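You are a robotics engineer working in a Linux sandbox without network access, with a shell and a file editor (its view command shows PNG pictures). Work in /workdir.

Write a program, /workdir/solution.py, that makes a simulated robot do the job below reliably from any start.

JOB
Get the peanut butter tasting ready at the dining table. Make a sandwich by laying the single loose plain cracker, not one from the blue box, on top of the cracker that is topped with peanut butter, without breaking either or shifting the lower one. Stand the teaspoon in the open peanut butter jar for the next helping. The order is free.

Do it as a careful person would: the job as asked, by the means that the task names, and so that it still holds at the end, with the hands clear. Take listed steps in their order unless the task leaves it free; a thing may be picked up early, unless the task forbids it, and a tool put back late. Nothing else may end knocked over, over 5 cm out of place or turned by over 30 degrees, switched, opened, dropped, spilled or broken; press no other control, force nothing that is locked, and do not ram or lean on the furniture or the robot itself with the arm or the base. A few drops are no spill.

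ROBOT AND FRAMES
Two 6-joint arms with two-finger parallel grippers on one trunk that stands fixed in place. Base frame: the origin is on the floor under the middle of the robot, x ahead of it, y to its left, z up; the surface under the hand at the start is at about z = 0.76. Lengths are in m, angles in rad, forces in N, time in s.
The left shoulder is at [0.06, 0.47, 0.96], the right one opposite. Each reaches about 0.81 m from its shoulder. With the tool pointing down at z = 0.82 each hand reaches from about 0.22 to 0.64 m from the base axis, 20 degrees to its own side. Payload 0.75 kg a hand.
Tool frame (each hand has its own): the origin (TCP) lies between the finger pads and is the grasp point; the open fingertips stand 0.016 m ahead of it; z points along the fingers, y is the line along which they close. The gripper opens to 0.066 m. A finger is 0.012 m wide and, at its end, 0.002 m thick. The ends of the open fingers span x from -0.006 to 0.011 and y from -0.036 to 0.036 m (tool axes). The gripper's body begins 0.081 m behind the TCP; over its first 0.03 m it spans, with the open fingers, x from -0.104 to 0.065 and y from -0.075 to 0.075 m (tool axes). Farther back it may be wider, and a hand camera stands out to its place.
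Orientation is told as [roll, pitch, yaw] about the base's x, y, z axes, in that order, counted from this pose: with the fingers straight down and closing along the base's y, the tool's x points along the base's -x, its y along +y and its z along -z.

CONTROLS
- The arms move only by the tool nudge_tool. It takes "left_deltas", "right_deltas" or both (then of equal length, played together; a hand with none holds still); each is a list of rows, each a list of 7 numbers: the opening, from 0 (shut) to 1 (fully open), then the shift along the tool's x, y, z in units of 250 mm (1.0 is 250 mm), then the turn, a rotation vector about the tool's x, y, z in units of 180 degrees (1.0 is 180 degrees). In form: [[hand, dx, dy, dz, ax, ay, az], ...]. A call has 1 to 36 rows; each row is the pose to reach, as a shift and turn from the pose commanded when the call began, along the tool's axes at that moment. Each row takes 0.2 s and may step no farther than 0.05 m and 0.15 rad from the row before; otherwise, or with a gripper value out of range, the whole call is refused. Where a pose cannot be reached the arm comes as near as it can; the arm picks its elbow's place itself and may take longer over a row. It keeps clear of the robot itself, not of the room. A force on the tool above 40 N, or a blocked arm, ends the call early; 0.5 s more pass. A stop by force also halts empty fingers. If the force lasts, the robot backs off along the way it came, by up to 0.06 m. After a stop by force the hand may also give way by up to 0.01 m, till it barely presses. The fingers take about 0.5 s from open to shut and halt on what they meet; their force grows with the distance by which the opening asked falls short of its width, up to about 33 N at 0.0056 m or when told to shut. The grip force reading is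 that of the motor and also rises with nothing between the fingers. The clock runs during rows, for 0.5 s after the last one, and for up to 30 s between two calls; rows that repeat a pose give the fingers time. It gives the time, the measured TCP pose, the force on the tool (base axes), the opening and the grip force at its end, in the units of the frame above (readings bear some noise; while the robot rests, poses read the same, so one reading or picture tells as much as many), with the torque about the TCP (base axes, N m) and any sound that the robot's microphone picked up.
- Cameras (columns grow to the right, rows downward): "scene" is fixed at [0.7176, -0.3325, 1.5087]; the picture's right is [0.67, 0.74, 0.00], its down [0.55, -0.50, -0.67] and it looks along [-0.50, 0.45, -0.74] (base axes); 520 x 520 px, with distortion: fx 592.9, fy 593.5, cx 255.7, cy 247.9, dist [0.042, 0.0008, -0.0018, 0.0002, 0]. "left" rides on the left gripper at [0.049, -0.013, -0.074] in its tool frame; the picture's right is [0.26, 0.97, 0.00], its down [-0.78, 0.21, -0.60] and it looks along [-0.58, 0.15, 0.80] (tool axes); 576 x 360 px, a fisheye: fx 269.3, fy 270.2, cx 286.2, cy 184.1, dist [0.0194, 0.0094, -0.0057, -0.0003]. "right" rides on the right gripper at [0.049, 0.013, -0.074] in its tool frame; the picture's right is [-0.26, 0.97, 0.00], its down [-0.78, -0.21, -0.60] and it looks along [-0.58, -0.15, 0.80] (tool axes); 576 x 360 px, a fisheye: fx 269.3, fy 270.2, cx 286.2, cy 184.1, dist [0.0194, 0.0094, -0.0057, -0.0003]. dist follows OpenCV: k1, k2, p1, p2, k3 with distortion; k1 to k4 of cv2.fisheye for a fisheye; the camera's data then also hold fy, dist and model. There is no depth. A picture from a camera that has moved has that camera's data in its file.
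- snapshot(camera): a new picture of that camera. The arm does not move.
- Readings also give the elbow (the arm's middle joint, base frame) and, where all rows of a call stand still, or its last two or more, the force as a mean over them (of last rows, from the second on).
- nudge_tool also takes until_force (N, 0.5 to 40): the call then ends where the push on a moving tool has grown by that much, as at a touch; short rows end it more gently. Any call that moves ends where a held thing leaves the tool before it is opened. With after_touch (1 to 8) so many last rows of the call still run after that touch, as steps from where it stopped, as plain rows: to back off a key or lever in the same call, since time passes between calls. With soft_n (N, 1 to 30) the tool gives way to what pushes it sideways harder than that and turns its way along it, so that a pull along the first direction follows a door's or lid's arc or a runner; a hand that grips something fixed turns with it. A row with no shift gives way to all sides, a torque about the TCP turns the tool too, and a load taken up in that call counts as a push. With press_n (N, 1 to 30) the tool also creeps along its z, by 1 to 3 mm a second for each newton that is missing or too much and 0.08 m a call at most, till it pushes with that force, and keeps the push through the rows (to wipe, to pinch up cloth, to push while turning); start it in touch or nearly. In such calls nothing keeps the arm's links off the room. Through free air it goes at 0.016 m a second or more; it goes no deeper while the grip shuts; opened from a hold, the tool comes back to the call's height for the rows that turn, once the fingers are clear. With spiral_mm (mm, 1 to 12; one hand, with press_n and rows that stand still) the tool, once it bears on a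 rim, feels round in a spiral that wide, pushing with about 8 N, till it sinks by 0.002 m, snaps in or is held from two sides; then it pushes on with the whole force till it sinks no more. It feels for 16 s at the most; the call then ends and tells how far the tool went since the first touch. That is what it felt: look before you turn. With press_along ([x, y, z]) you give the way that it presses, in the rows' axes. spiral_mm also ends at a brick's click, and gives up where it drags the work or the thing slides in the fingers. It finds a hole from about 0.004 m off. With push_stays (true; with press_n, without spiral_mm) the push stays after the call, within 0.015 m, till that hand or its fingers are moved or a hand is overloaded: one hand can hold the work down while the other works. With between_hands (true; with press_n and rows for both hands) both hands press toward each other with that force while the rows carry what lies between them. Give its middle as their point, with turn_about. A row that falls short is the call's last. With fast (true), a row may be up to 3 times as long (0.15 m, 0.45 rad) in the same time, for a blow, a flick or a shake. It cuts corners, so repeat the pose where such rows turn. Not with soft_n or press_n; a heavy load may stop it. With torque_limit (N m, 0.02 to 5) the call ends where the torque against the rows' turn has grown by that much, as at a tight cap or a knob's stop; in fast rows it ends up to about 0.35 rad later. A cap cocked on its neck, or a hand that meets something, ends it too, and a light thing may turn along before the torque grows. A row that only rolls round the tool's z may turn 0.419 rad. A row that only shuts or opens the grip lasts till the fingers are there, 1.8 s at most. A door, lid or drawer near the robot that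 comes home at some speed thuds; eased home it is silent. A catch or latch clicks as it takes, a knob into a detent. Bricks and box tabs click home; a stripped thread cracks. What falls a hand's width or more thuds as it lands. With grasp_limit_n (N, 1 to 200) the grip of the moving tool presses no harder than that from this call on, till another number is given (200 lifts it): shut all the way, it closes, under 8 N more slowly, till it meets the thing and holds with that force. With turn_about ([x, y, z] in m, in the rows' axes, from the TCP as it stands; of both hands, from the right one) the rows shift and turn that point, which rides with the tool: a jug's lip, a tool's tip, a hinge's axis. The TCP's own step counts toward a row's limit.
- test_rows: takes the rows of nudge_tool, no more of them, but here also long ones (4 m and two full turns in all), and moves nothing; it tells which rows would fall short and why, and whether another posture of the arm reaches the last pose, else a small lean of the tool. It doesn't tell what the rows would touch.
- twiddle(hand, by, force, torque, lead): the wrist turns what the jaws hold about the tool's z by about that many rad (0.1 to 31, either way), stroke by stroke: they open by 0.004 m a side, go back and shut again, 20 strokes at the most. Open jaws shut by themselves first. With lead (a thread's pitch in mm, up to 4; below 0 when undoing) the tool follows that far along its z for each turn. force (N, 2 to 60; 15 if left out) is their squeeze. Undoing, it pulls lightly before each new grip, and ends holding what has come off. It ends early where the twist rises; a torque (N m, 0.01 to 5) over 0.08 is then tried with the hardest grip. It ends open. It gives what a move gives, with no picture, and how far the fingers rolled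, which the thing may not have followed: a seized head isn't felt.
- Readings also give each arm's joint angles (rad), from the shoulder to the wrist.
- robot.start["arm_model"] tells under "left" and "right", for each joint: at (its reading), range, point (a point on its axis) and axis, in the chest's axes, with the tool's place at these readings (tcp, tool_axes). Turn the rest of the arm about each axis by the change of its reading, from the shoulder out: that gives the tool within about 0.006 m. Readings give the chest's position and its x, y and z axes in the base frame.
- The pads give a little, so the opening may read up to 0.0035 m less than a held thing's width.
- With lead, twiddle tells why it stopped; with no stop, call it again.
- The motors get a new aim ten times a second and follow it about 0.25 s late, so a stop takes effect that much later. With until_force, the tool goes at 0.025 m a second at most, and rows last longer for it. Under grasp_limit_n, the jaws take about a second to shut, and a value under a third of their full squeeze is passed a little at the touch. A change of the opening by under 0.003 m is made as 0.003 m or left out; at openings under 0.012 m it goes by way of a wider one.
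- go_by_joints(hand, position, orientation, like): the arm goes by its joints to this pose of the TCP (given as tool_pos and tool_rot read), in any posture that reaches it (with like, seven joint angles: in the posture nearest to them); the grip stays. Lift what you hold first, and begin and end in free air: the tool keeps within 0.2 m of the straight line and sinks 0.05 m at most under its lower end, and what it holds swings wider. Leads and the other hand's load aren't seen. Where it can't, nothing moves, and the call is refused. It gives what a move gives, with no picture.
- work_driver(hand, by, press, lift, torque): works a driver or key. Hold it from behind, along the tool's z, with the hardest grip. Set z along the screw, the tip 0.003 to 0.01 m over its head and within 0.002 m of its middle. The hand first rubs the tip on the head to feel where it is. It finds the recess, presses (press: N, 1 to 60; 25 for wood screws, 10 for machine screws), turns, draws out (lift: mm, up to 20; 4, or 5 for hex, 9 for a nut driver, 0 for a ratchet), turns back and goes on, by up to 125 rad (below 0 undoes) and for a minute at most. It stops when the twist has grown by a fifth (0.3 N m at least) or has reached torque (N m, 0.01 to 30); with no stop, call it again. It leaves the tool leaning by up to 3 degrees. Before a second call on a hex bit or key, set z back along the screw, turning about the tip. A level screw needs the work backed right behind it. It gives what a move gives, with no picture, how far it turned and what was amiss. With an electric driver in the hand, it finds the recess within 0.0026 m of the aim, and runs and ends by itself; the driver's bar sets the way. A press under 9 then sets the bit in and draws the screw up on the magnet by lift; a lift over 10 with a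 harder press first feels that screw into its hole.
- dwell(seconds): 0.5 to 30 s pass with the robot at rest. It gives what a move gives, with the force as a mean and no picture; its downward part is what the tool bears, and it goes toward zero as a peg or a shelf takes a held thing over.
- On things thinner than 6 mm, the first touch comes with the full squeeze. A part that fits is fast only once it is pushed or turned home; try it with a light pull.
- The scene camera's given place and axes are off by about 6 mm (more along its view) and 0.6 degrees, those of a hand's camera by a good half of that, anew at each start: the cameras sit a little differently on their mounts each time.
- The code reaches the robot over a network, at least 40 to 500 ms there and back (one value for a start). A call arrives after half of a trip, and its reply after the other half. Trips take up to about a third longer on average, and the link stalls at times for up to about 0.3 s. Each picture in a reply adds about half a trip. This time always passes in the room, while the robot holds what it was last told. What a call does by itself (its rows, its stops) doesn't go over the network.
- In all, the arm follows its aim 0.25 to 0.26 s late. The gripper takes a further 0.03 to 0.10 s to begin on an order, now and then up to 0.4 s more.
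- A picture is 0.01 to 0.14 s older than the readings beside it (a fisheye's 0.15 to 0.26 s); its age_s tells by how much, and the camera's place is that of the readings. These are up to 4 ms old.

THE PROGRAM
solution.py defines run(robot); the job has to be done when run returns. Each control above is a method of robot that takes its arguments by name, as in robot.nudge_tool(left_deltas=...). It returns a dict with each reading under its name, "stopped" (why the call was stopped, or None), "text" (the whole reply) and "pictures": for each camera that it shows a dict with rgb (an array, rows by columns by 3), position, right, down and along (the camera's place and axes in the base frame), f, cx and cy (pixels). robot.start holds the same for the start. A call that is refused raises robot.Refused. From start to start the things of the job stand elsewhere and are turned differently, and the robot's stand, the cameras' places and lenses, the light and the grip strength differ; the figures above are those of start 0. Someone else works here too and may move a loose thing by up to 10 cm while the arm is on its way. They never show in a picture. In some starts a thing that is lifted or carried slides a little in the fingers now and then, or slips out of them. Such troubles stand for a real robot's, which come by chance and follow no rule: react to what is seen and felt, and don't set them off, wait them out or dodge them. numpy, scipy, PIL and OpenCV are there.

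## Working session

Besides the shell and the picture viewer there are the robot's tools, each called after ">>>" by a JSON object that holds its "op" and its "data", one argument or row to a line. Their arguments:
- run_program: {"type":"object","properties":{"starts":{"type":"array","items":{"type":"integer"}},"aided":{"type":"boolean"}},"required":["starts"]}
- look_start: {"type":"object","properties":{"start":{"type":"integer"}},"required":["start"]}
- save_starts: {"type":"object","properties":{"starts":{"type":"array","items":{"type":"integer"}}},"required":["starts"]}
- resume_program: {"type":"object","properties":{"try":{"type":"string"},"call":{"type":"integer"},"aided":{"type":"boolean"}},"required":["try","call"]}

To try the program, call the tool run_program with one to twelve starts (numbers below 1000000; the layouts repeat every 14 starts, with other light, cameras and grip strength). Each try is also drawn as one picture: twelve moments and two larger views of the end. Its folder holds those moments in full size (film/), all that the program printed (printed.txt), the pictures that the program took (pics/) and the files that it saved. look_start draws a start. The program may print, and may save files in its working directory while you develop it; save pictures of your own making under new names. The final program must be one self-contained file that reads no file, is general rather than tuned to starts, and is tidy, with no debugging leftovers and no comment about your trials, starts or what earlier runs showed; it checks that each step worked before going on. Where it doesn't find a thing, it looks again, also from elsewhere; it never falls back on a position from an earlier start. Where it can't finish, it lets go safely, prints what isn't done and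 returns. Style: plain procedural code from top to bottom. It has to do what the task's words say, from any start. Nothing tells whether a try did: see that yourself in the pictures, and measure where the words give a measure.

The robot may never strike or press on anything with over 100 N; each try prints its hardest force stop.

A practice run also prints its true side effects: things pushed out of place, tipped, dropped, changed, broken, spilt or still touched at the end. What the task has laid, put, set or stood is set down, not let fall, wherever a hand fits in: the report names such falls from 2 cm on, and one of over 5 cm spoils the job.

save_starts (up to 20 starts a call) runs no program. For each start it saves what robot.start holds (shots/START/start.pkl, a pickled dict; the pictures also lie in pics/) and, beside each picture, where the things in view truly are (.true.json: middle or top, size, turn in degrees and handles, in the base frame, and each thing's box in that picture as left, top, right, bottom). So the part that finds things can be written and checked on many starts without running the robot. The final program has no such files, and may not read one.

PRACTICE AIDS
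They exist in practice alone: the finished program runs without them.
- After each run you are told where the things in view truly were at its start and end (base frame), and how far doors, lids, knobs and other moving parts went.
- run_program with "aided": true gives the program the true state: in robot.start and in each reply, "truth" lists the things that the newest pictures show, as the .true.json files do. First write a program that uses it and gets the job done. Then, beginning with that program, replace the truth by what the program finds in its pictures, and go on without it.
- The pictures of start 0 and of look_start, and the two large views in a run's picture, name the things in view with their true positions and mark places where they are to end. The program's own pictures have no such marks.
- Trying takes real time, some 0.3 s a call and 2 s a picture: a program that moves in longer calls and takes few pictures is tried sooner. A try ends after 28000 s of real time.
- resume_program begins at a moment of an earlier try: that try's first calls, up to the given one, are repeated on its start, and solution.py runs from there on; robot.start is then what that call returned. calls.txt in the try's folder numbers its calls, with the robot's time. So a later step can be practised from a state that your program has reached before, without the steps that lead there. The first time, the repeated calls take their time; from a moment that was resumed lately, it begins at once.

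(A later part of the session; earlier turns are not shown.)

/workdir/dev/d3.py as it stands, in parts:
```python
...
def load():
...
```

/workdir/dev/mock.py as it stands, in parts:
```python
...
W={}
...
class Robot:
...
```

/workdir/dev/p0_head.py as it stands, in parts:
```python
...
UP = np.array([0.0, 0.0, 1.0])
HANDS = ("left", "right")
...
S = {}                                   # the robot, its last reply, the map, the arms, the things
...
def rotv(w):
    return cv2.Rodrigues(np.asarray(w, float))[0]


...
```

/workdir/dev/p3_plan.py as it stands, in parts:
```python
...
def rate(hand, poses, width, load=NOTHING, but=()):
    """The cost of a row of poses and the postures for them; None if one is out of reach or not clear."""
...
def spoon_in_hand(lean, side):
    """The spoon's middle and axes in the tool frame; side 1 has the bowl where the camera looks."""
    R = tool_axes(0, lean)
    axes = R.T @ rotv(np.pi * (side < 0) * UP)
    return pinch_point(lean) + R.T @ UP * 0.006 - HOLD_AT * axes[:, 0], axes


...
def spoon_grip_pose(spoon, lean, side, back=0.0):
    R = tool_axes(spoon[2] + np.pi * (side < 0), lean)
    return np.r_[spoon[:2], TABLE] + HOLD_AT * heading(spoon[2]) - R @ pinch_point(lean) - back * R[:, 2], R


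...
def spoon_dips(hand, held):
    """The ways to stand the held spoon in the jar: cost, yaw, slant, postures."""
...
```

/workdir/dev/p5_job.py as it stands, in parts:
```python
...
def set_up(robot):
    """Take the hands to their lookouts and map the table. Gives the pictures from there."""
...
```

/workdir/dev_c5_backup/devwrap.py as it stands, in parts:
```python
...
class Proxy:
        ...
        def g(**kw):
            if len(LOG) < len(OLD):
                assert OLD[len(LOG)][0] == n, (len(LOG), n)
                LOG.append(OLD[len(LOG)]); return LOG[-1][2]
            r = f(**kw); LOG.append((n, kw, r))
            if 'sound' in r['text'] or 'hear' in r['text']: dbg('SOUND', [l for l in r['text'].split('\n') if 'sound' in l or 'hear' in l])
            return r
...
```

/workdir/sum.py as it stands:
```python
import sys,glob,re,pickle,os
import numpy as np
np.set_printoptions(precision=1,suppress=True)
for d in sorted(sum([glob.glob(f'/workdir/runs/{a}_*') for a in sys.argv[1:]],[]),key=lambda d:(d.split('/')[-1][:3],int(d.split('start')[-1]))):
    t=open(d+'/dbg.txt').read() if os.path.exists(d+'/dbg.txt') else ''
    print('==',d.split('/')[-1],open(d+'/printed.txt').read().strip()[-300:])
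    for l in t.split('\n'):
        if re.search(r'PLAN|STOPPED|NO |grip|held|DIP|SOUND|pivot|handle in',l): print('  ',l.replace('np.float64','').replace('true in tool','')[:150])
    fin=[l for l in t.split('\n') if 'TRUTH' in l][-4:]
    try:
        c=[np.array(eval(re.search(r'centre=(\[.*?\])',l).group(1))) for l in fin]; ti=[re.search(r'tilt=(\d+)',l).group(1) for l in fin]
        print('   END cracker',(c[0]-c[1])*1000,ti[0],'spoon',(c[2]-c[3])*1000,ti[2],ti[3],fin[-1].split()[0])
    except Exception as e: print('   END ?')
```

>>> {"op": "run_program", "data": {
  "starts": [14,15,16,17,18,19],
  "aided": true
}}

```text
start 14: the program ran to its end; ended at 157 s after 71 calls; force stops 0; side effects: none; picture: runs/028_start14/film.png
truly, at the start (base frame, m): plain cracker middle [0.316, -0.064, 0.762], turned -11.0 degrees; topped cracker middle [0.471, -0.136, 0.762], turned 169.0 degrees; teaspoon middle [0.282, 0.154, 0.767], turned -85.0 degrees; peanut butter jar middle [0.448, 0.139, 0.808], turned 26.0 degrees; peanut butter dollop middle [0.47, -0.136, 0.769]; mini pumpkin middle [0.39, -0.428, 0.957], turned -160.0 degrees; browning dial middle [0.37, -0.357, 0.809], turned to 100.0 degrees (shut 0.0, open 250.0); frozen button middle [0.443, -0.374, 0.837], slid to -0.0 (shut 0.0, open 0.002); jar lid middle [0.599, 0.044, 0.77], turned 180.0 degrees; reheat button middle [0.443, -0.374, 0.813], slid to -0.0 (shut 0.0, open 0.002); cancel button middle [0.443, -0.374, 0.789], slid to -0.0 (shut 0.0, open 0.002); snack plate middle [0.565, 0.385, 0.77], turned 180.0 degrees; toaster lever middle [0.392, -0.478, 0.865], slid to -0.0 (shut 0.0, open 0.06); silk flower bunch middle [0.374, -0.555, 1.049], turned 180.0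 degrees
truly, at the end (base frame, m): plain cracker middle [0.469, -0.139, 0.778], turned -12.0 degrees; topped cracker middle [0.471, -0.136, 0.762], turned 169.0 degrees; teaspoon middle [0.464, 0.147, 0.83], turned -166.0 degrees; peanut butter jar middle [0.448, 0.139, 0.808], turned 26.0 degrees; mini pumpkin middle [0.39, -0.428, 0.957], turned -160.0 degrees; browning dial middle [0.37, -0.357, 0.809], turned to 100.0 degrees (shut 0.0, open 250.0); silk flower bunch middle [0.374, -0.555, 1.049], turned 180.0 degrees; frozen button middle [0.443, -0.374, 0.837], slid to -0.0 (shut 0.0, open 0.002); toaster lever middle [0.392, -0.478, 0.865], slid to -0.0 (shut 0.0, open 0.06); vase middle [0.38, -0.549, 0.976], turned 180.0 degrees; reheat button middle [0.443, -0.374, 0.813], slid to -0.0 (shut 0.0, open 0.002); cancel button middle [0.443, -0.374, 0.789], slid to -0.0 (shut 0.0, open 0.002); toaster middle [0.388, -0.501, 0.841], turned 172.0 degrees; peanut butter dollop middle [0.47, -0.136, 0.769]; pepper shaker cap middle [0.603, -0.382, 0.864], turned 180.0 degrees; pine cone middle [0.629, -0.409, 0.943], turned -160.0 degrees
truly, parts that move: browning dial turns from 0 (shut) to 250 (open) degrees: 100 at the start, 100 to 100 on the way, 100 at the end; frozen button slides from 0 (shut) to 2 (open) mm: -0 at the start, -0 to -0 on the way, -0 at the end; reheat button slides from 0 (shut) to 2 (open) mm: -0 at the start, -0 to -0 on the way, -0 at the end; cancel button slides from 0 (shut) to 2 (open) mm: -0 at the start, -0 to -0 on the way, -0 at the end; toaster lever slides from 0 (shut) to 60 (open) mm: -0 at the start, -0 to -0 on the way, -0 at the end

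start 15: the program ran to its end; ended at 233 s after 94 calls; force stops 0; side effects: none; picture: runs/028_start15/film.png
truly, at the start (base frame, m): plain cracker middle [0.398, -0.217, 0.762], turned -130.0 degrees; topped cracker middle [0.49, -0.165, 0.762], turned 161.0 degrees; teaspoon middle [0.376, -0.018, 0.767], turned -93.0 degrees; peanut butter jar middle [0.357, 0.175, 0.808], turned 56.0 degrees; peanut butter dollop middle [0.489, -0.165, 0.769]; mini pumpkin middle [0.39, -0.528, 0.957], turned -160.0 degrees; browning dial middle [0.37, -0.457, 0.809], turned to 100.0 degrees (shut 0.0, open 250.0); frozen button middle [0.443, -0.474, 0.837], slid to -0.0 (shut 0.0, open 0.002); reheat button middle [0.443, -0.474, 0.813], slid to -0.0 (shut 0.0, open 0.002); cancel button middle [0.443, -0.474, 0.789], slid to -0.0 (shut 0.0, open 0.002); jar lid middle [0.599, -0.056, 0.77], turned 180.0 degrees
truly, at the end (base frame, m): plain cracker middle [0.488, -0.166, 0.778], turned -108.0 degrees; topped cracker middle [0.49, -0.165, 0.762], turned 161.0 degrees; teaspoon middle [0.352, 0.17, 0.834], turned -81.0 degrees; peanut butter jar middle [0.357, 0.175, 0.808], turned 56.0 degrees; mini pumpkin middle [0.39, -0.528, 0.957], turned -160.0 degrees; browning dial middle [0.37, -0.457, 0.809], turned to 100.0 degrees (shut 0.0, open 250.0); frozen button middle [0.443, -0.474, 0.837], slid to -0.0 (shut 0.0, open 0.002); reheat button middle [0.443, -0.474, 0.813], slid to -0.0 (shut 0.0, open 0.002); silk flower bunch middle [0.374, -0.655, 1.049], turned 180.0 degrees; toaster lever middle [0.392, -0.578, 0.865], slid to -0.0 (shut 0.0, open 0.06); cancel button middle [0.443, -0.474, 0.789], slid to -0.0 (shut 0.0, open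 0.002); peanut butter dollop middle [0.489, -0.165, 0.769]; vase middle [0.38, -0.649, 0.976], turned 180.0 degrees; toaster middle [0.388, -0.601, 0.841], turned 172.0 degrees; mug middle [0.54, 0.465, 0.807], turned -160.0 degrees
truly, parts that move: browning dial turns from 0 (shut) to 250 (open) degrees: 100 at the start, 100 to 100 on the way, 100 at the end; frozen button slides from 0 (shut) to 2 (open) mm: -0 at the start, -0 to -0 on the way, -0 at the end; reheat button slides from 0 (shut) to 2 (open) mm: -0 at the start, -0 to -0 on the way, -0 at the end; cancel button slides from 0 (shut) to 2 (open) mm: -0 at the start, -0 to -0 on the way, -0 at the end; toaster lever slides from 0 (shut) to 60 (open) mm: -0 at the start, -0 to -0 on the way, -0 at the end

start 16: the program ran to its end; ended at 205 s after 93 calls; force stops 0; side effects: none; picture: runs/028_start16/film.png
truly, at the start (base frame, m): plain cracker middle [0.328, -0.137, 0.762], turned -143.0 degrees; topped cracker middle [0.476, -0.236, 0.762], turned -19.0 degrees; teaspoon middle [0.322, -0.008, 0.767], turned -163.0 degrees; peanut butter jar middle [0.43, 0.119, 0.808], turned -98.0 degrees; peanut butter dollop middle [0.477, -0.236, 0.769]; mini pumpkin middle [0.39, -0.528, 0.957], turned -160.0 degrees; browning dial middle [0.371, -0.456, 0.809], turned to 100.0 degrees (shut 0.0, open 250.0); frozen button middle [0.443, -0.474, 0.837], slid to -0.0 (shut 0.0, open 0.002); reheat button middle [0.443, -0.474, 0.813], slid to -0.0 (shut 0.0, open 0.002); cancel button middle [0.443, -0.474, 0.789], slid to -0.0 (shut 0.0, open 0.002); jar lid middle [0.599, -0.056, 0.77], turned -180.0 degrees; pepper shaker cap middle [0.603, -0.482, 0.864], turned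 -180.0 degrees; toaster lever middle [0.392, -0.577, 0.865], slid to -0.0 (shut 0.0, open 0.06); pine cone middle [0.629, -0.509, 0.943], turned -160.0 degrees; silk flower bunch middle [0.374, -0.655, 1.049], turned 180.0 degrees; tasting card middle [0.67, -0.118, 0.76], its own corners [[0.766, -0.071, 0.76], [0.597, -0.04, 0.76], [0.574, -0.164, 0.76], [0.743, -0.195, 0.76]], 100% lying open
truly, at the end (base frame, m): plain cracker middle [0.476, -0.234, 0.778], turned 164.0 degrees; topped cracker middle [0.476, -0.236, 0.762], turned -19.0 degrees; teaspoon middle [0.43, 0.103, 0.829], turned 71.0 degrees; peanut butter jar middle [0.43, 0.119, 0.808], turned -98.0 degrees; mini pumpkin middle [0.39, -0.528, 0.957], turned -160.0 degrees; browning dial middle [0.371, -0.456, 0.809], turned to 100.0 degrees (shut 0.0, open 250.0); toaster lever middle [0.392, -0.577, 0.865], slid to -0.0 (shut 0.0, open 0.06); reheat button middle [0.443, -0.474, 0.813], slid to -0.0 (shut 0.0, open 0.002); cancel button middle [0.443, -0.474, 0.789], slid to -0.0 (shut 0.0, open 0.002); toaster middle [0.389, -0.601, 0.841], turned 172.0 degrees; peanut butter dollop middle [0.477, -0.236, 0.769]; mug middle [0.54, 0.465, 0.807], turned -160.0 degrees; pepper shaker cap middle [0.603, -0.482, 0.864], turned -180.0 degrees
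truly, parts that move: browning dial turns from 0 (shut) to 250 (open) degrees: 100 at the start, 100 to 100 on the way, 100 at the end; frozen button slides from 0 (shut) to 2 (open) mm: -0 at the start, -0 to -0 on the way, -0 at the end; reheat button slides from 0 (shut) to 2 (open) mm: -0 at the start, -0 to -0 on the way, -0 at the end; cancel button slides from 0 (shut) to 2 (open) mm: -0 at the start, -0 to -0 on the way, -0 at the end; toaster lever slides from 0 (shut) to 60 (open) mm: -0 at the start, -0 to -0 on the way, -0 at the end

start 17: the program ran to its end; ended at 192 s after 74 calls; force stops 0; side effects: none; picture: runs/028_start17/film.png
truly, at the start (base frame, m): plain cracker middle [0.36, -0.122, 0.762], turned 96.0 degrees; topped cracker middle [0.538, -0.183, 0.762], turned -46.0 degrees; teaspoon middle [0.28, 0.013, 0.767], turned -83.0 degrees; peanut butter jar middle [0.385, 0.104, 0.808], turned 163.0 degrees; peanut butter dollop middle [0.539, -0.184, 0.769]; mini pumpkin middle [0.44, -0.578, 0.957], turned -160.0 degrees; browning dial middle [0.42, -0.507, 0.809], turned to 100.0 degrees (shut 0.0, open 250.0); frozen button middle [0.493, -0.524, 0.837], slid to -0.0 (shut 0.0, open 0.002); reheat button middle [0.493, -0.524, 0.813], slid to -0.0 (shut 0.0, open 0.002); jar lid middle [0.649, -0.106, 0.77], turned 180.0 degrees; cancel button middle [0.493, -0.524, 0.789], slid to -0.0 (shut 0.0, open 0.002)
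truly, at the end (base frame, m): plain cracker middle [0.539, -0.182, 0.778], turned 46.0 degrees; topped cracker middle [0.538, -0.183, 0.762], turned -46.0 degrees; teaspoon middle [0.382, 0.106, 0.834], turned 42.0 degrees; peanut butter jar middle [0.385, 0.104, 0.808], turned 163.0 degrees; mini pumpkin middle [0.44, -0.578, 0.957], turned -160.0 degrees; browning dial middle [0.42, -0.507, 0.809], turned to 100.0 degrees (shut 0.0, open 250.0); frozen button middle [0.493, -0.524, 0.837], slid to -0.0 (shut 0.0, open 0.002); reheat button middle [0.493, -0.524, 0.813], slid to -0.0 (shut 0.0, open 0.002); silk flower bunch middle [0.424, -0.705, 1.049], turned 180.0 degrees; peanut butter dollop middle [0.539, -0.184, 0.769]; toaster lever middle [0.442, -0.628, 0.865], slid to -0.0 (shut 0.0, open 0.06); cancel button middle [0.493, -0.524, 0.789], slid to -0.0 (shut 0.0, open 0.002)
truly, parts that move: browning dial turns from 0 (shut) to 250 (open) degrees: 100 at the start, 100 to 100 on the way, 100 at the end; frozen button slides from 0 (shut) to 2 (open) mm: -0 at the start, -0 to -0 on the way, -0 at the end; reheat button slides from 0 (shut) to 2 (open) mm: -0 at the start, -0 to -0 on the way, -0 at the end; cancel button slides from 0 (shut) to 2 (open) mm: -0 at the start, -0 to -0 on the way, -0 at the end; toaster lever slides from 0 (shut) to 60 (open) mm: -0 at the start, -0 to -0 on the way, -0 at the end

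start 18: the program ran to its end; ended at 185 s after 78 calls; force stops 0; side effects: none; picture: runs/028_start18/film.png
truly, at the start (base frame, m): plain cracker middle [0.293, -0.233, 0.762], turned 98.0 degrees; topped cracker middle [0.486, -0.231, 0.762], turned -156.0 degrees; teaspoon middle [0.361, 0.088, 0.767], turned 24.0 degrees; peanut butter jar middle [0.377, -0.039, 0.808], turned 167.0 degrees; mini pumpkin middle [0.39, -0.528, 0.957], turned -160.0 degrees; silk flower bunch middle [0.374, -0.655, 1.049], turned 180.0 degrees; frozen button middle [0.443, -0.474, 0.837], slid to -0.0 (shut 0.0, open 0.002); browning dial middle [0.37, -0.457, 0.809], turned to 100.0 degrees (shut 0.0, open 250.0); reheat button middle [0.443, -0.474, 0.813], slid to -0.0 (shut 0.0, open 0.002); vase middle [0.38, -0.649, 0.976], turned 180.0 degrees; toaster lever middle [0.392, -0.578, 0.865], slid to -0.0 (shut 0.0, open 0.06); cancel button middle [0.443, -0.474, 0.789], slid to -0.0 (shut 0.0, open 0.002); pine cone middle [0.629, -0.509, 0.943], turned -160.0 degrees; peanut butter dollop middle [0.485, -0.232, 0.769]; pepper shaker cap middle [0.603, -0.482, 0.864], turned 180.0 degrees; toaster middle [0.388, -0.601, 0.841], turned 172.0 degrees
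truly, at the end (base frame, m): plain cracker middle [0.486, -0.236, 0.778], turned 115.0 degrees; topped cracker middle [0.486, -0.231, 0.762], turned -156.0 degrees; teaspoon middle [0.38, -0.042, 0.834], turned 122.0 degrees; peanut butter jar middle [0.377, -0.039, 0.808], turned 167.0 degrees; mini pumpkin middle [0.39, -0.528, 0.957], turned -160.0 degrees; browning dial middle [0.37, -0.457, 0.809], turned to 100.0 degrees (shut 0.0, open 250.0); silk flower bunch middle [0.374, -0.655, 1.049], turned 180.0 degrees; frozen button middle [0.443, -0.474, 0.837], slid to -0.0 (shut 0.0, open 0.002); toaster lever middle [0.392, -0.578, 0.865], slid to -0.0 (shut 0.0, open 0.06); vase middle [0.38, -0.649, 0.976], turned 180.0 degrees; reheat button middle [0.443, -0.474, 0.813], slid to -0.0 (shut 0.0, open 0.002); cancel button middle [0.443, -0.474, 0.789], slid to -0.0 (shut 0.0, open 0.002); toaster middle [0.388, -0.601, 0.841], turned 172.0 degrees; peanut butter dollop middle [0.485, -0.232, 0.769]; mug middle [0.54, 0.465, 0.807], turned -160.0 degrees
truly, parts that move: frozen button slides from 0 (shut) to 2 (open) mm: -0 at the start, -0 to -0 on the way, -0 at the end; browning dial turns from 0 (shut) to 250 (open) degrees: 100 at the start, 100 to 100 on the way, 100 at the end; reheat button slides from 0 (shut) to 2 (open) mm: -0 at the start, -0 to -0 on the way, -0 at the end; toaster lever slides from 0 (shut) to 60 (open) mm: -0 at the start, -0 to -0 on the way, -0 at the end; cancel button slides from 0 (shut) to 2 (open) mm: -0 at the start, -0 to -0 on the way, -0 at the end

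start 19: the program ran to its end; ended at 220 s after 103 calls; force stops 0; side effects: none; picture: runs/028_start19/film.png
truly, at the start (base frame, m): plain cracker middle [0.318, -0.191, 0.762], turned 178.0 degrees; topped cracker middle [0.494, -0.258, 0.762], turned -142.0 degrees; teaspoon middle [0.396, 0.131, 0.767], turned -4.0 degrees; peanut butter jar middle [0.378, -0.028, 0.808], turned 85.0 degrees; mini pumpkin middle [0.39, -0.528, 0.957], turned -160.0 degrees; peanut butter dollop middle [0.493, -0.259, 0.769]; browning dial middle [0.37, -0.457, 0.809], turned to 100.0 degrees (shut 0.0, open 250.0); frozen button middle [0.443, -0.474, 0.837], slid to -0.0 (shut 0.0, open 0.002); reheat button middle [0.443, -0.474, 0.813], slid to -0.0 (shut 0.0, open 0.002)
truly, at the end (base frame, m): plain cracker middle [0.495, -0.261, 0.778], turned 128.0 degrees; topped cracker middle [0.494, -0.258, 0.762], turned -142.0 degrees; teaspoon middle [0.378, -0.03, 0.834], turned 1.0 degrees; peanut butter jar middle [0.378, -0.028, 0.808], turned 85.0 degrees; mini pumpkin middle [0.39, -0.528, 0.957], turned -160.0 degrees; browning dial middle [0.37, -0.457, 0.809], turned to 100.0 degrees (shut 0.0, open 250.0); silk flower bunch middle [0.374, -0.655, 1.049], turned 180.0 degrees; frozen button middle [0.443, -0.474, 0.837], slid to -0.0 (shut 0.0, open 0.002); toaster lever middle [0.392, -0.578, 0.865], slid to -0.0 (shut 0.0, open 0.06); vase middle [0.38, -0.649, 0.976], turned 180.0 degrees; reheat button middle [0.443, -0.474, 0.813], slid to -0.0 (shut 0.0, open 0.002); cancel button middle [0.443, -0.474, 0.789], slid to -0.0 (shut 0.0, open 0.002); toaster middle [0.388, -0.601, 0.841], turned 172.0 degrees; peanut butter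 dollop middle [0.493, -0.259, 0.769]; mug middle [0.54, 0.465, 0.807], turned -160.0 degrees
truly, parts that move: browning dial turns from 0 (shut) to 250 (open) degrees: 100 at the start, 100 to 100 on the way, 100 at the end; frozen button slides from 0 (shut) to 2 (open) mm: -0 at the start, -0 to -0 on the way, -0 at the end; reheat button slides from 0 (shut) to 2 (open) mm: -0 at the start, -0 to -0 on the way, -0 at the end; toaster lever slides from 0 (shut) to 60 (open) mm: -0 at the start, -0 to -0 on the way, -0 at the end; cancel button slides from 0 (shut) to 2 (open) mm: -0 at the start, -0 to -0 on the way, -0 at the end
```

```bash
cd /workdir; python3 sum.py 028 | cut -c1-220 | head -120
```

```text
== 028_start14 
   [22|7] PLAN cracker ('right', array([349.,   0.]))
   [49|17] grip 0.0528 6.6 [0.6 1.1 0.8]
   [59|23] held [0.6 0.3 0.3] [ 0.6 -0.2 -0.3] 0.84  [ 0.3  2.4 13.6] yaw -12.0 tilt 1 open 0.0528
   [80|33] PLAN spoon ('left', 0, -1)
   [106|47] grip 0.0077 32.6 [-0.  -0.7  2.3]
   [108|48] DIP [200.  10.]
   [121|53] pivot -2 [78.3 25.5] [-2. -2.] [78.3 25.5]
   [130|59] pivot 42 [ 9.4 13.4] [-2. 44.] [15. 14.]
   [152|67] handle in jar [89.8 94.2] [89.8 96.1]
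   END cracker [-2. -3. 16.] 9 spoon [16.  8. 22.] 74 0 [156|71]
== 028_start15 
   [24|7] PLAN cracker ('right', array([50.,  0.]))
   [55|17] grip 0.0529 6.1 [1.1 0.3 0.8]
   [64|22]    STOPPED stopped in row 11 (right hand): the held thing left the tool; the commanded pose is now the measured one
   [79|30] PLAN cracker ('right', array([59.,  0.]))
   [105|40] grip 0.0529 6.4 [1.7 0.1 0.9]
   [114|46] held [ 0.9 -0.2 -2.1] [ 1.5 -5.9  1.2] 0.8  [10.7  2.1 11.8] yaw -109.0 tilt 6 open 0.0529
   [141|56] PLAN spoon ('left', 18, 1)
   [180|71] grip 0.0073 33.0 [-0.2 -0.9  1.4]
   [182|72] DIP [100.   0.]
   [195|77] pivot 2 [76.  35.7] [ 2. -2.] [76.  40.2]
   [206|83] pivot 0 [23.3 21.2] [  2. -12.] [24.2 23.1]
   [226|90] handle in jar [24.2 42.9] [57.1 64.2]
   END cracker [-2. -1. 16.] 9 spoon [-5. -5. 26.] 95 0 [230|94]
== 028_start16 
   [25|7] PLAN cracker ('right', array([37.,  0.]))
   [49|11] PLAN cracker ('right', array([ 33.2, -12. ]))
   [53|14] PLAN cracker ('right', array([36.9,  0. ]))
   [69|24] grip 0.0528 4.3 [2.2 0.5 1.4]
   [74|26]    STOPPED stopped in row 6 (right hand): the held thing left the tool; the commanded pose is now the measured one
   [80|30] PLAN cracker ('right', array([25.8,  0. ]))
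   [96|40] grip 0.0528 5.3 [-2.4 -0.3 -1.1]
   [107|46] held [-2.6  0.3  2.4] [ 0.  -1.   0.1] 0.8  [ 3.4 -2.2 14.7] yaw 164.0 tilt 2 open 0.0528
   [123|55] PLAN spoon ('left', 12, -1)
   [160|70] grip 0.0079 25.1 [-0.3  0.3  0.4]
   [162|71] DIP [80. 10.]
   [174|76] pivot 0 [65.2 41.2] [ -2. -10.] [65.3 44.1]
   [183|82] pivot -10 [14.6 10.4] [-8. 10.] [15.7 11. ]
   [200|89] handle in jar [81.9 39. ] [81.9 39. ]
   END cracker [ 0.  2. 16.] 8 spoon [  0. -16.  21.] 70 0 [204|93]
== 028_start17 
   [24|7] PLAN cracker ('right', array([6., 0.]))
   [56|17] grip 0.0528 7.0 [-0.8 -0.8  1. ]
   [66|23] held [-1.3  0.   0.4] [ 1.1 -1.9 -0.7] 0.71  [ 2.9 -0.6 14.2] yaw 46.0 tilt 1 open 0.0528
   [98|35] PLAN spoon ('left', 18, 1)
   [128|49] grip 0.0073 33.7 [-0.7 -2.1 -0.2]
   [130|50] DIP [220.   0.]
   [148|56] pivot -2 [61.4  0. ] [-2. 46.] [61.4  5.2]
   [159|62] pivot -6 [20.3  0. ] [-8. 50.] [20.3  1.3]
   [186|70] handle in jar [ 6.8 96.3] [44.6 98.9]
   END cracker [ 1.  1. 16.] 8 spoon [-3.  2. 26.] 95 0 [190|74]
== 028_start18 
   [41|10] PLAN cracker ('right', array([9., 0.]))
   [47|13] PLAN cracker ('right', array([11.1,  0. ]))
   [66|23] grip 0.053 6.1 [-1.   0.   0.8]
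   [80|29] held [-0.7  0.1  1.2] [ 1.  -0.7  1.5] 0.78  [ 1.1  0.6 13.8] yaw 114.0 tilt 1 open 0.053
   [97|38] PLAN spoon ('right', 27, 1)
   [135|54] grip 0.0074 26.9 [1.  1.  3.3]
   [138|55] DIP [300.   0.]
   [150|60] pivot -2 [47.1 67.8] [-2. -2.] [47.1 67.8]
   [162|67] pivot 48 [17.   7.1] [48. 12.] [17.   8.8]
   [179|74] handle in jar [ 5.  66.6] [61.7 66.6]
   END cracker [ 0. -5. 16.] 9 spoon [ 3. -3. 26.] 95 0 [183|78]
== 028_start19 
   [39|9] PLAN cracker ('right', array([-1.,  0.]))
   [58|19] grip 0.0528 7.0 [-0.2  0.5  1.7]
   [66|21]    STOPPED stopped in row 17 (right hand): the held thing left the tool; the commanded pose is now the measured one
   [71|25] PLAN cracker ('right', array([328.9,   0. ]))
   [86|35] grip 0.0528 5.0 [-0.1 -2.3  0.3]
   [89|36]    STOPPED stopped in row 8 (right hand): the held thing left the tool; the commanded pose is now the measured one
   [94|40] PLAN cracker ('right', array([330.4,   0. ]))
   [110|50] grip 0.0528 5.3 [ 1.6 -1.5 -0.1]
   [119|56] held [ 1.7  0.1 -0.1] [ 1.7 -1.6 -0.1] 0.72  [ 7.6 -7.3 13.5] yaw 128.0 tilt 0 open 0.0528
   [136|65] PLAN spoon ('left', 36, 1)
   [166|79] grip 0.0078 26.7 [ 0.5 -0.3  1.6]
   [169|80] DIP [180.   0.]
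   [181|85] pivot -2 [77.5 85.2] [-4.  0.] [80.2 87.7]
   [190|91] pivot 6 [12.2 29.5] [-4.  6.] [16.  29.5]
   [213|98] handle in jar [59.9 40.4] [64.  47.6]
   END cracker [ 1. -3. 16.] 9 spoon [ 0. -2. 26.] 95 0 [220|103]
```

```bash
cd /workdir/runs; grep -v "seen\|settle\|down" 028_start16/dbg.txt | cut -c1-170 | head -22; echo; grep -v "seen\|settle\|down" 028_start18/dbg.txt | cut -c1-170 | head -22; echo; grep -v "seen\|settle\|down" 028_start19/dbg.txt | cut -c1-170 | head -12; grep -h "\] handle \[" 028_*/dbg.txt | cut -c1-150; grep -c "NOT located" 028_*/dbg.txt
```

```text
[0|0] sight topped 1 [ 480.7 -237.3  343.9] 0.88 err [ 4.7 -1.3  2.9]
[25|7] sight jar 3 [429.3 116.3   0. ] 1.1 err [-0.7 -2.7  0. ]
[25|7] sight spoon 3 [323.   -9.3 198.6] 0.9 err [ 1.  -1.3  1.6]
[25|7] sight topped 3 [ 476.2 -236.2  343.4] 0.95 err [ 0.2 -0.2  2.4]
[25|7] sight plain 3 [ 329.2 -137.6   37. ] 0.88 err [ 1.2 -0.6  0. ]
[25|7] PLAN cracker ('right', array([37.,  0.]))
[49|10] close [ 290.6 -117.3   36.2    0.8   -1.8   -1.6] 0.68 err [ 34.6 -12.3   0.2]
[49|11] close [ 268.6 -109.    33.2    4.2    1.7   -9.4] 0.58 err [14.6 -5.  -2.8]
[49|11] TRUTH plain cracker centre=[0.254, -0.104, 0.762] yaw=-144.0 tilt=0 foot_top_z=[0.76, 0.764]
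[49|11] TRUTH topped cracker centre=[0.476, -0.236, 0.762] yaw=-19.0 tilt=0 foot_top_z=[0.76, 0.764]
[49|11] PLAN cracker ('right', array([ 33.2, -12. ]))
[53|13] close [ 255.2 -105.8   36.9   -0.2   -1.7    0.8] 0.87 err [ 1.2 -1.8  0.9]
[53|14] close [ 255.6 -105.8   36.9   -0.9   -1.2    0.4] 0.87 err [ 1.6 -1.8  0.9]
[53|14] TRUTH plain cracker centre=[0.254, -0.104, 0.762] yaw=-144.0 tilt=0 foot_top_z=[0.76, 0.764]
[53|14] TRUTH topped cracker centre=[0.476, -0.236, 0.762] yaw=-19.0 tilt=0 foot_top_z=[0.76, 0.764]
[53|14] PLAN cracker ('right', array([36.9,  0. ]))
[57|16] close [ 255.5 -105.8   36.9   -0.7   -1.     0.4] 0.87 err [ 1.5 -1.8  0.9]
[60|18] close [ 255.3 -105.6   36.8   -0.3   -0.8    0.1] 0.87 err [ 1.3 -1.6  0.8]
[66|23] close [ 255.4 -105.8   36.8   -0.3    0.2    0.1] 0.85 err [ 1.4 -1.8  0.8]
[69|24] grip 0.0528 4.3 [2.2 0.5 1.4]
[69|24]    touch 1.4016552023947693
[72|25] STOP [0.56, 0.95, 1.0, 1.12, 1.23] 343

[0|0] sight topped 1 [ 463.5 -249.8  205.6] 0.82 err [-22.5 -18.8   1.6]
[28|8] sight jar 3 [373.5 -44.3   0. ] 1.0 err [-3.5 -5.3  0. ]
[28|8] sight spoon 3 [357.  84.  24.] 0.97 err [-4. -4. -0.]
[28|8] sight topped 3 [ 483.4 -233.9  204.8] 0.82 err [-2.6 -2.9  0.8]
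[28|8] sight plain 3 [ 292.2 -236.2    9. ] 0.73 err [-0.8 -3.2  1. ]
[41|10] PLAN cracker ('right', array([9., 0.]))
[47|12] close [ 254.3 -277.    12.4   -0.5   -0.7   -6. ] 0.65 err [-10.7   3.    2.4]
[47|13] close [ 264.4 -283.8   11.1   -0.4   -1.6   -2.2] 0.84 err [-0.6 -3.8  1.1]
[47|13] TRUTH plain cracker centre=[0.265, -0.28, 0.762] yaw=100.0 tilt=0 foot_top_z=[0.76, 0.764]
[47|13] TRUTH topped cracker centre=[0.486, -0.231, 0.762] yaw=-156.0 tilt=0 foot_top_z=[0.76, 0.764]
[47|13] PLAN cracker ('right', array([11.1,  0. ]))
[53|15] close [ 264.8 -283.8    9.8   -0.3   -0.5    0.4] 0.87 err [-0.2 -3.8 -0.2]
[56|17] close [ 264.7 -284.    10.5   -0.9   -0.3    0. ] 0.85 err [-0.3 -4.   0.5]
[63|22] close [ 264.8 -283.9   10.    -1.4   -0.2   -1.2] 0.86 err [-0.2 -3.9  0. ]
[66|23] grip 0.053 6.1 [-1.   0.   0.8]
[66|23]    touch 0.8426134652235184
[69|24] STOP [0.45, 0.78, 1.01, 1.02, 1.11] 385
[75|26]    NOT located right
[75|27] sight topped 2 [ 484.2 -233.7  204.8] 0.97 err [-1.8 -2.7  0.8]
[80|29] held [-0.7  0.1  1.2] [ 1.  -0.7  1.5] 0.78 true in tool [ 1.1  0.6 13.8] yaw 114.0 tilt 1 open 0.053
[88|34] close [ 485.2 -237.8   25.4   15.3    2.2   -8.7] 0.84 err [-0.8 -1.8  0.4]
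[88|34] TRUTH plain cracker centre=[0.486, -0.236, 0.778] yaw=115.0 tilt=9 foot_top_z=[0.771, 0.785]

[0|0] sight topped 1 [ 511.2 -252.2  218.3] 0.87 err [17.2  5.8  0.3]
[27|7] sight jar 3 [383. -27.   0.] 1.05 err [5. 1. 0.]
[27|7] sight spoon 3 [398.8 135.8 356.3] 0.97 err [2.8 4.8 0.3]
[27|7] sight topped 3 [ 500.1 -255.9  218.6] 1.01 err [6.1 2.1 0.6]
[27|7] sight plain 3 [ 323.2 -189.8   -1. ] 0.9 err [5.2 1.2 1. ]
[39|9] PLAN cracker ('right', array([-1.,  0.]))
[46|11] close [ 322.5 -189.4   -1.4    1.3    0.3    0.6] 0.86 err [4.5 1.6 0.6]
[49|13] close [ 322.6 -189.1   -1.1    0.7    0.7    0. ] 0.87 err [4.6 1.9 0.9]
[55|18] close [ 322.7 -189.2   -1.6   -0.     0.3   -0.9] 0.84 err [4.7 1.8 0.4]
[58|19] grip 0.0528 7.0 [-0.2  0.5  1.7]
[58|19]    touch 1.678109512456727
[61|20] STOP [0.43, 0.59, 0.96, 1.08, 1.24] 309
[96|39] handle [-0.3  0.4  0.7] 0.88 err [-5.6 -2.7  0.6]
[98|41] handle [-0.   0.9  0. ] 0.85 err [-5.6 -1.7  0.6]
[104|46] handle [ 0.  -0.3 -0.5] 0.8 err [-5.6 -2.1  0.1]
[166|62] handle [ 0.4 -1.6  0.4] 0.89 err [3.2 1.6 0.9]
[169|64] handle [0.  1.8 0. ] 0.91 err [3.2 3.4 0.9]
[178|70] handle [ 0.   1.  -0.4] 0.88 err [3.2 4.4 0.4]
[148|62] handle [-2.3 -1.  -1.7] 0.83 err [-1.6 -2.3  0.1]
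[151|64] handle [ 2.2  0.7 -0.1] 0.92 err [ 0.6 -1.6  0. ]
[158|69] handle [ 0.5 -0.7  0.4] 0.89 err [ 1.1 -2.3  0.5]
[115|41] handle [-0.4  0.6  0.8] 0.91 err [ 0.  -1.5  0.9]
[119|43] handle [ 0.  -0.1  0. ] 0.88 err [ 0.1 -1.6  0.9]
[125|48] handle [-0.5  0.6 -0.4] 0.92 err [-0.4 -1.   0.5]
[121|45] handle [-3.1  6.4  0.8] 0.69 err [-7.1  2.6  0.8]
[124|47] handle [ 0.4 -1.5 -0.1] 0.84 err [-6.7  1.1  0.7]
[133|53] handle [-0.7 -0.4 -0.3] 0.87 err [-7.4  0.7  0.3]
[156|71] handle [-1.9 -1.4  0.7] 0.81 err [1.1 3.1 1.3]
[158|73] handle [-0.4  0.5  0.3] 0.87 err [0.7 3.6 1.6]
[164|78] handle [-0.2  0.1  0.1] 0.88 err [0.5 3.7 1.7]
028_start14/dbg.txt:3
028_start15/dbg.txt:1
028_start16/dbg.txt:3
028_start17/dbg.txt:1
028_start18/dbg.txt:4
028_start19/dbg.txt:1
```

```bash
cd /workdir/dev; time python3 mock.py 0 168 0.5 | tail -1; cat > c18.py <<'EOF'
import sys,pickle,collections
sys.argv=['x','0','0','0']
exec(open('mock.py').read().split('import builtins')[0]); import builtins; P=builtins.print
res=pickle.load(open('/tmp/mock.pkl','rb')); bad=[r for r in res if not r[1]]
P(collections.Counter(tuple(sorted({o[:22] for o in r[4] if 'None' in o or 'Trace' in o or 'Not done' in o})) for r in bad))
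def f(r):
    global HOLD_AT
    W.update({k:v for k,v in r[5].items()}); W.update({'held':None,'in':False,'move':[],'slip':0})
    set_up(Robot(pickle.load(open(f'/workdir/shots/{r[0]%42}/start.pkl','rb')),np.random.default_rng(0))); S['things']={k:v for k,v in r[5].items() if v is not None}
    if 'spoon' not in S['things']: return r[0],'no spoon'
    grips=[];full=[]
    for HOLD_AT in (-0.058,-0.044,-0.028,-0.01,0.005):
        for hand in HANDS:
            for side in (1,-1):
                for deg in (-34,-24,-14,0,10,18,27,38):
                    lean=np.radians(deg); rated=rate(hand,[spoon_grip_pose(S['things']['spoon'],lean,side,b) for b in (0,0.03)],0.03,but=('spoon',))
                    if rated:
                        grips.append((HOLD_AT,side,deg))
                        if HOLD_AT==-0.044 and len(full)<3 and spoon_dips(hand,spoon_in_hand(lean,side)): full.append((side,deg))
    sp,j=S['things']['spoon'],S['things']['jar']
    return r[0],((rotv(-sp[2]*UP)@np.r_[j[:2]-sp[:2],0])[:2]*1000).round(),(sp[:2]*1000).round(),dict(collections.Counter(g[0] for g in grips)),full or "-"
with mp.Pool(2) as Q:
    for x in Q.map(f,bad,1): P(*x)
EOF
python3 c18.py
```

```text
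139 / 168 calls 57.25595238095238 rows 735.797619047619 NO 2
Counter({('Not done: the teaspoon', 'PLAN spoon None'): 29})
12 [ -8. -48.] [308.  73.] {-0.058: 7, -0.044: 1} [(1, 38)]
13 [-71. -74.] [299.  43.] {-0.044: 2, -0.028: 4, -0.01: 6, 0.005: 4} -
14 [-57.  58.] [382.  91.] {-0.028: 2, -0.01: 6, 0.005: 9} -
18 [-91. -63.] [435.  56.] {-0.058: 2, -0.044: 3, -0.028: 5, -0.01: 5, 0.005: 3} -
21 [-80.  87.] [352. 108.] {-0.058: 3, -0.044: 5, -0.028: 6, -0.01: 6, 0.005: 6} -
27 [-92. -56.] [316.  21.] {-0.058: 2, -0.044: 8, -0.028: 10, -0.01: 10, 0.005: 10} -
36 [65. 50.] [252. 171.] {-0.01: 1, 0.005: 1} -
39 [-38.  70.] [388.  12.] {-0.058: 1, -0.01: 1, 0.005: 4} -
44 [-10. -71.] [314.  80.] {-0.058: 2, -0.044: 2} [(1, 27), (-1, -24)]
48 [-44.  93.] [298.   6.] {-0.044: 2, -0.028: 4, -0.01: 6, 0.005: 6} -
51 [  76. -133.] [510. -55.] {-0.01: 1, 0.005: 1} -
59 [-53.  69.] [323.  43.] {-0.028: 1, -0.01: 5, 0.005: 9} -
63 [-28. -73.] [527. 136.] {-0.058: 2} -
66 [-53.  50.] [319. 134.] {-0.01: 2, 0.005: 3} -
73 [-39. -63.] [383. 105.] {0.005: 3} -
91 [-60.  64.] [372.  85.] {-0.028: 1, -0.01: 5, 0.005: 7} -
104 [-158. -200.] [260. 154.] {-0.058: 4, -0.044: 5, -0.028: 8, -0.01: 9, 0.005: 9} -
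105 [-59.  81.] [311.  96.] {-0.044: 1, -0.028: 3, -0.01: 6, 0.005: 4} -
107 [-63.  51.] [410.  19.] {-0.028: 1, -0.01: 6, 0.005: 7} -
114 [-69.  95.] [486. 127.] {-0.058: 4, -0.044: 5, -0.028: 6, -0.01: 6, 0.005: 6} -
123 [-19. -64.] [321. -18.] {0.005: 2} -
130 [-39. -90.] [376.  59.] {-0.058: 2, -0.044: 2, -0.028: 1, -0.01: 5, 0.005: 6} [(1, 38), (1, 38)]
131 [-70. -84.] [383.  81.] {-0.058: 1, -0.044: 3, -0.028: 5, -0.01: 6, 0.005: 6} -
133 [-36.  77.] [311.  96.] {-0.058: 1, -0.01: 2, 0.005: 3} -
134 [-43. -63.] [326.  68.] {-0.01: 2, 0.005: 4} -
139 [-84.  65.] [281. 101.] {-0.058: 2, -0.044: 6, -0.028: 11, -0.01: 11, 0.005: 12} -
141 [-61.  48.] [342. 146.] {-0.01: 5, 0.005: 6} -
146 [-50. -48.] [355. -63.] {-0.01: 2, 0.005: 5} -
157 [-84.  78.] [318.  11.] {-0.058: 1, -0.044: 7, -0.028: 10, -0.01: 9, 0.005: 9} -
real	3m21.461s
user	6m36.311s
sys	0m0.303s
```

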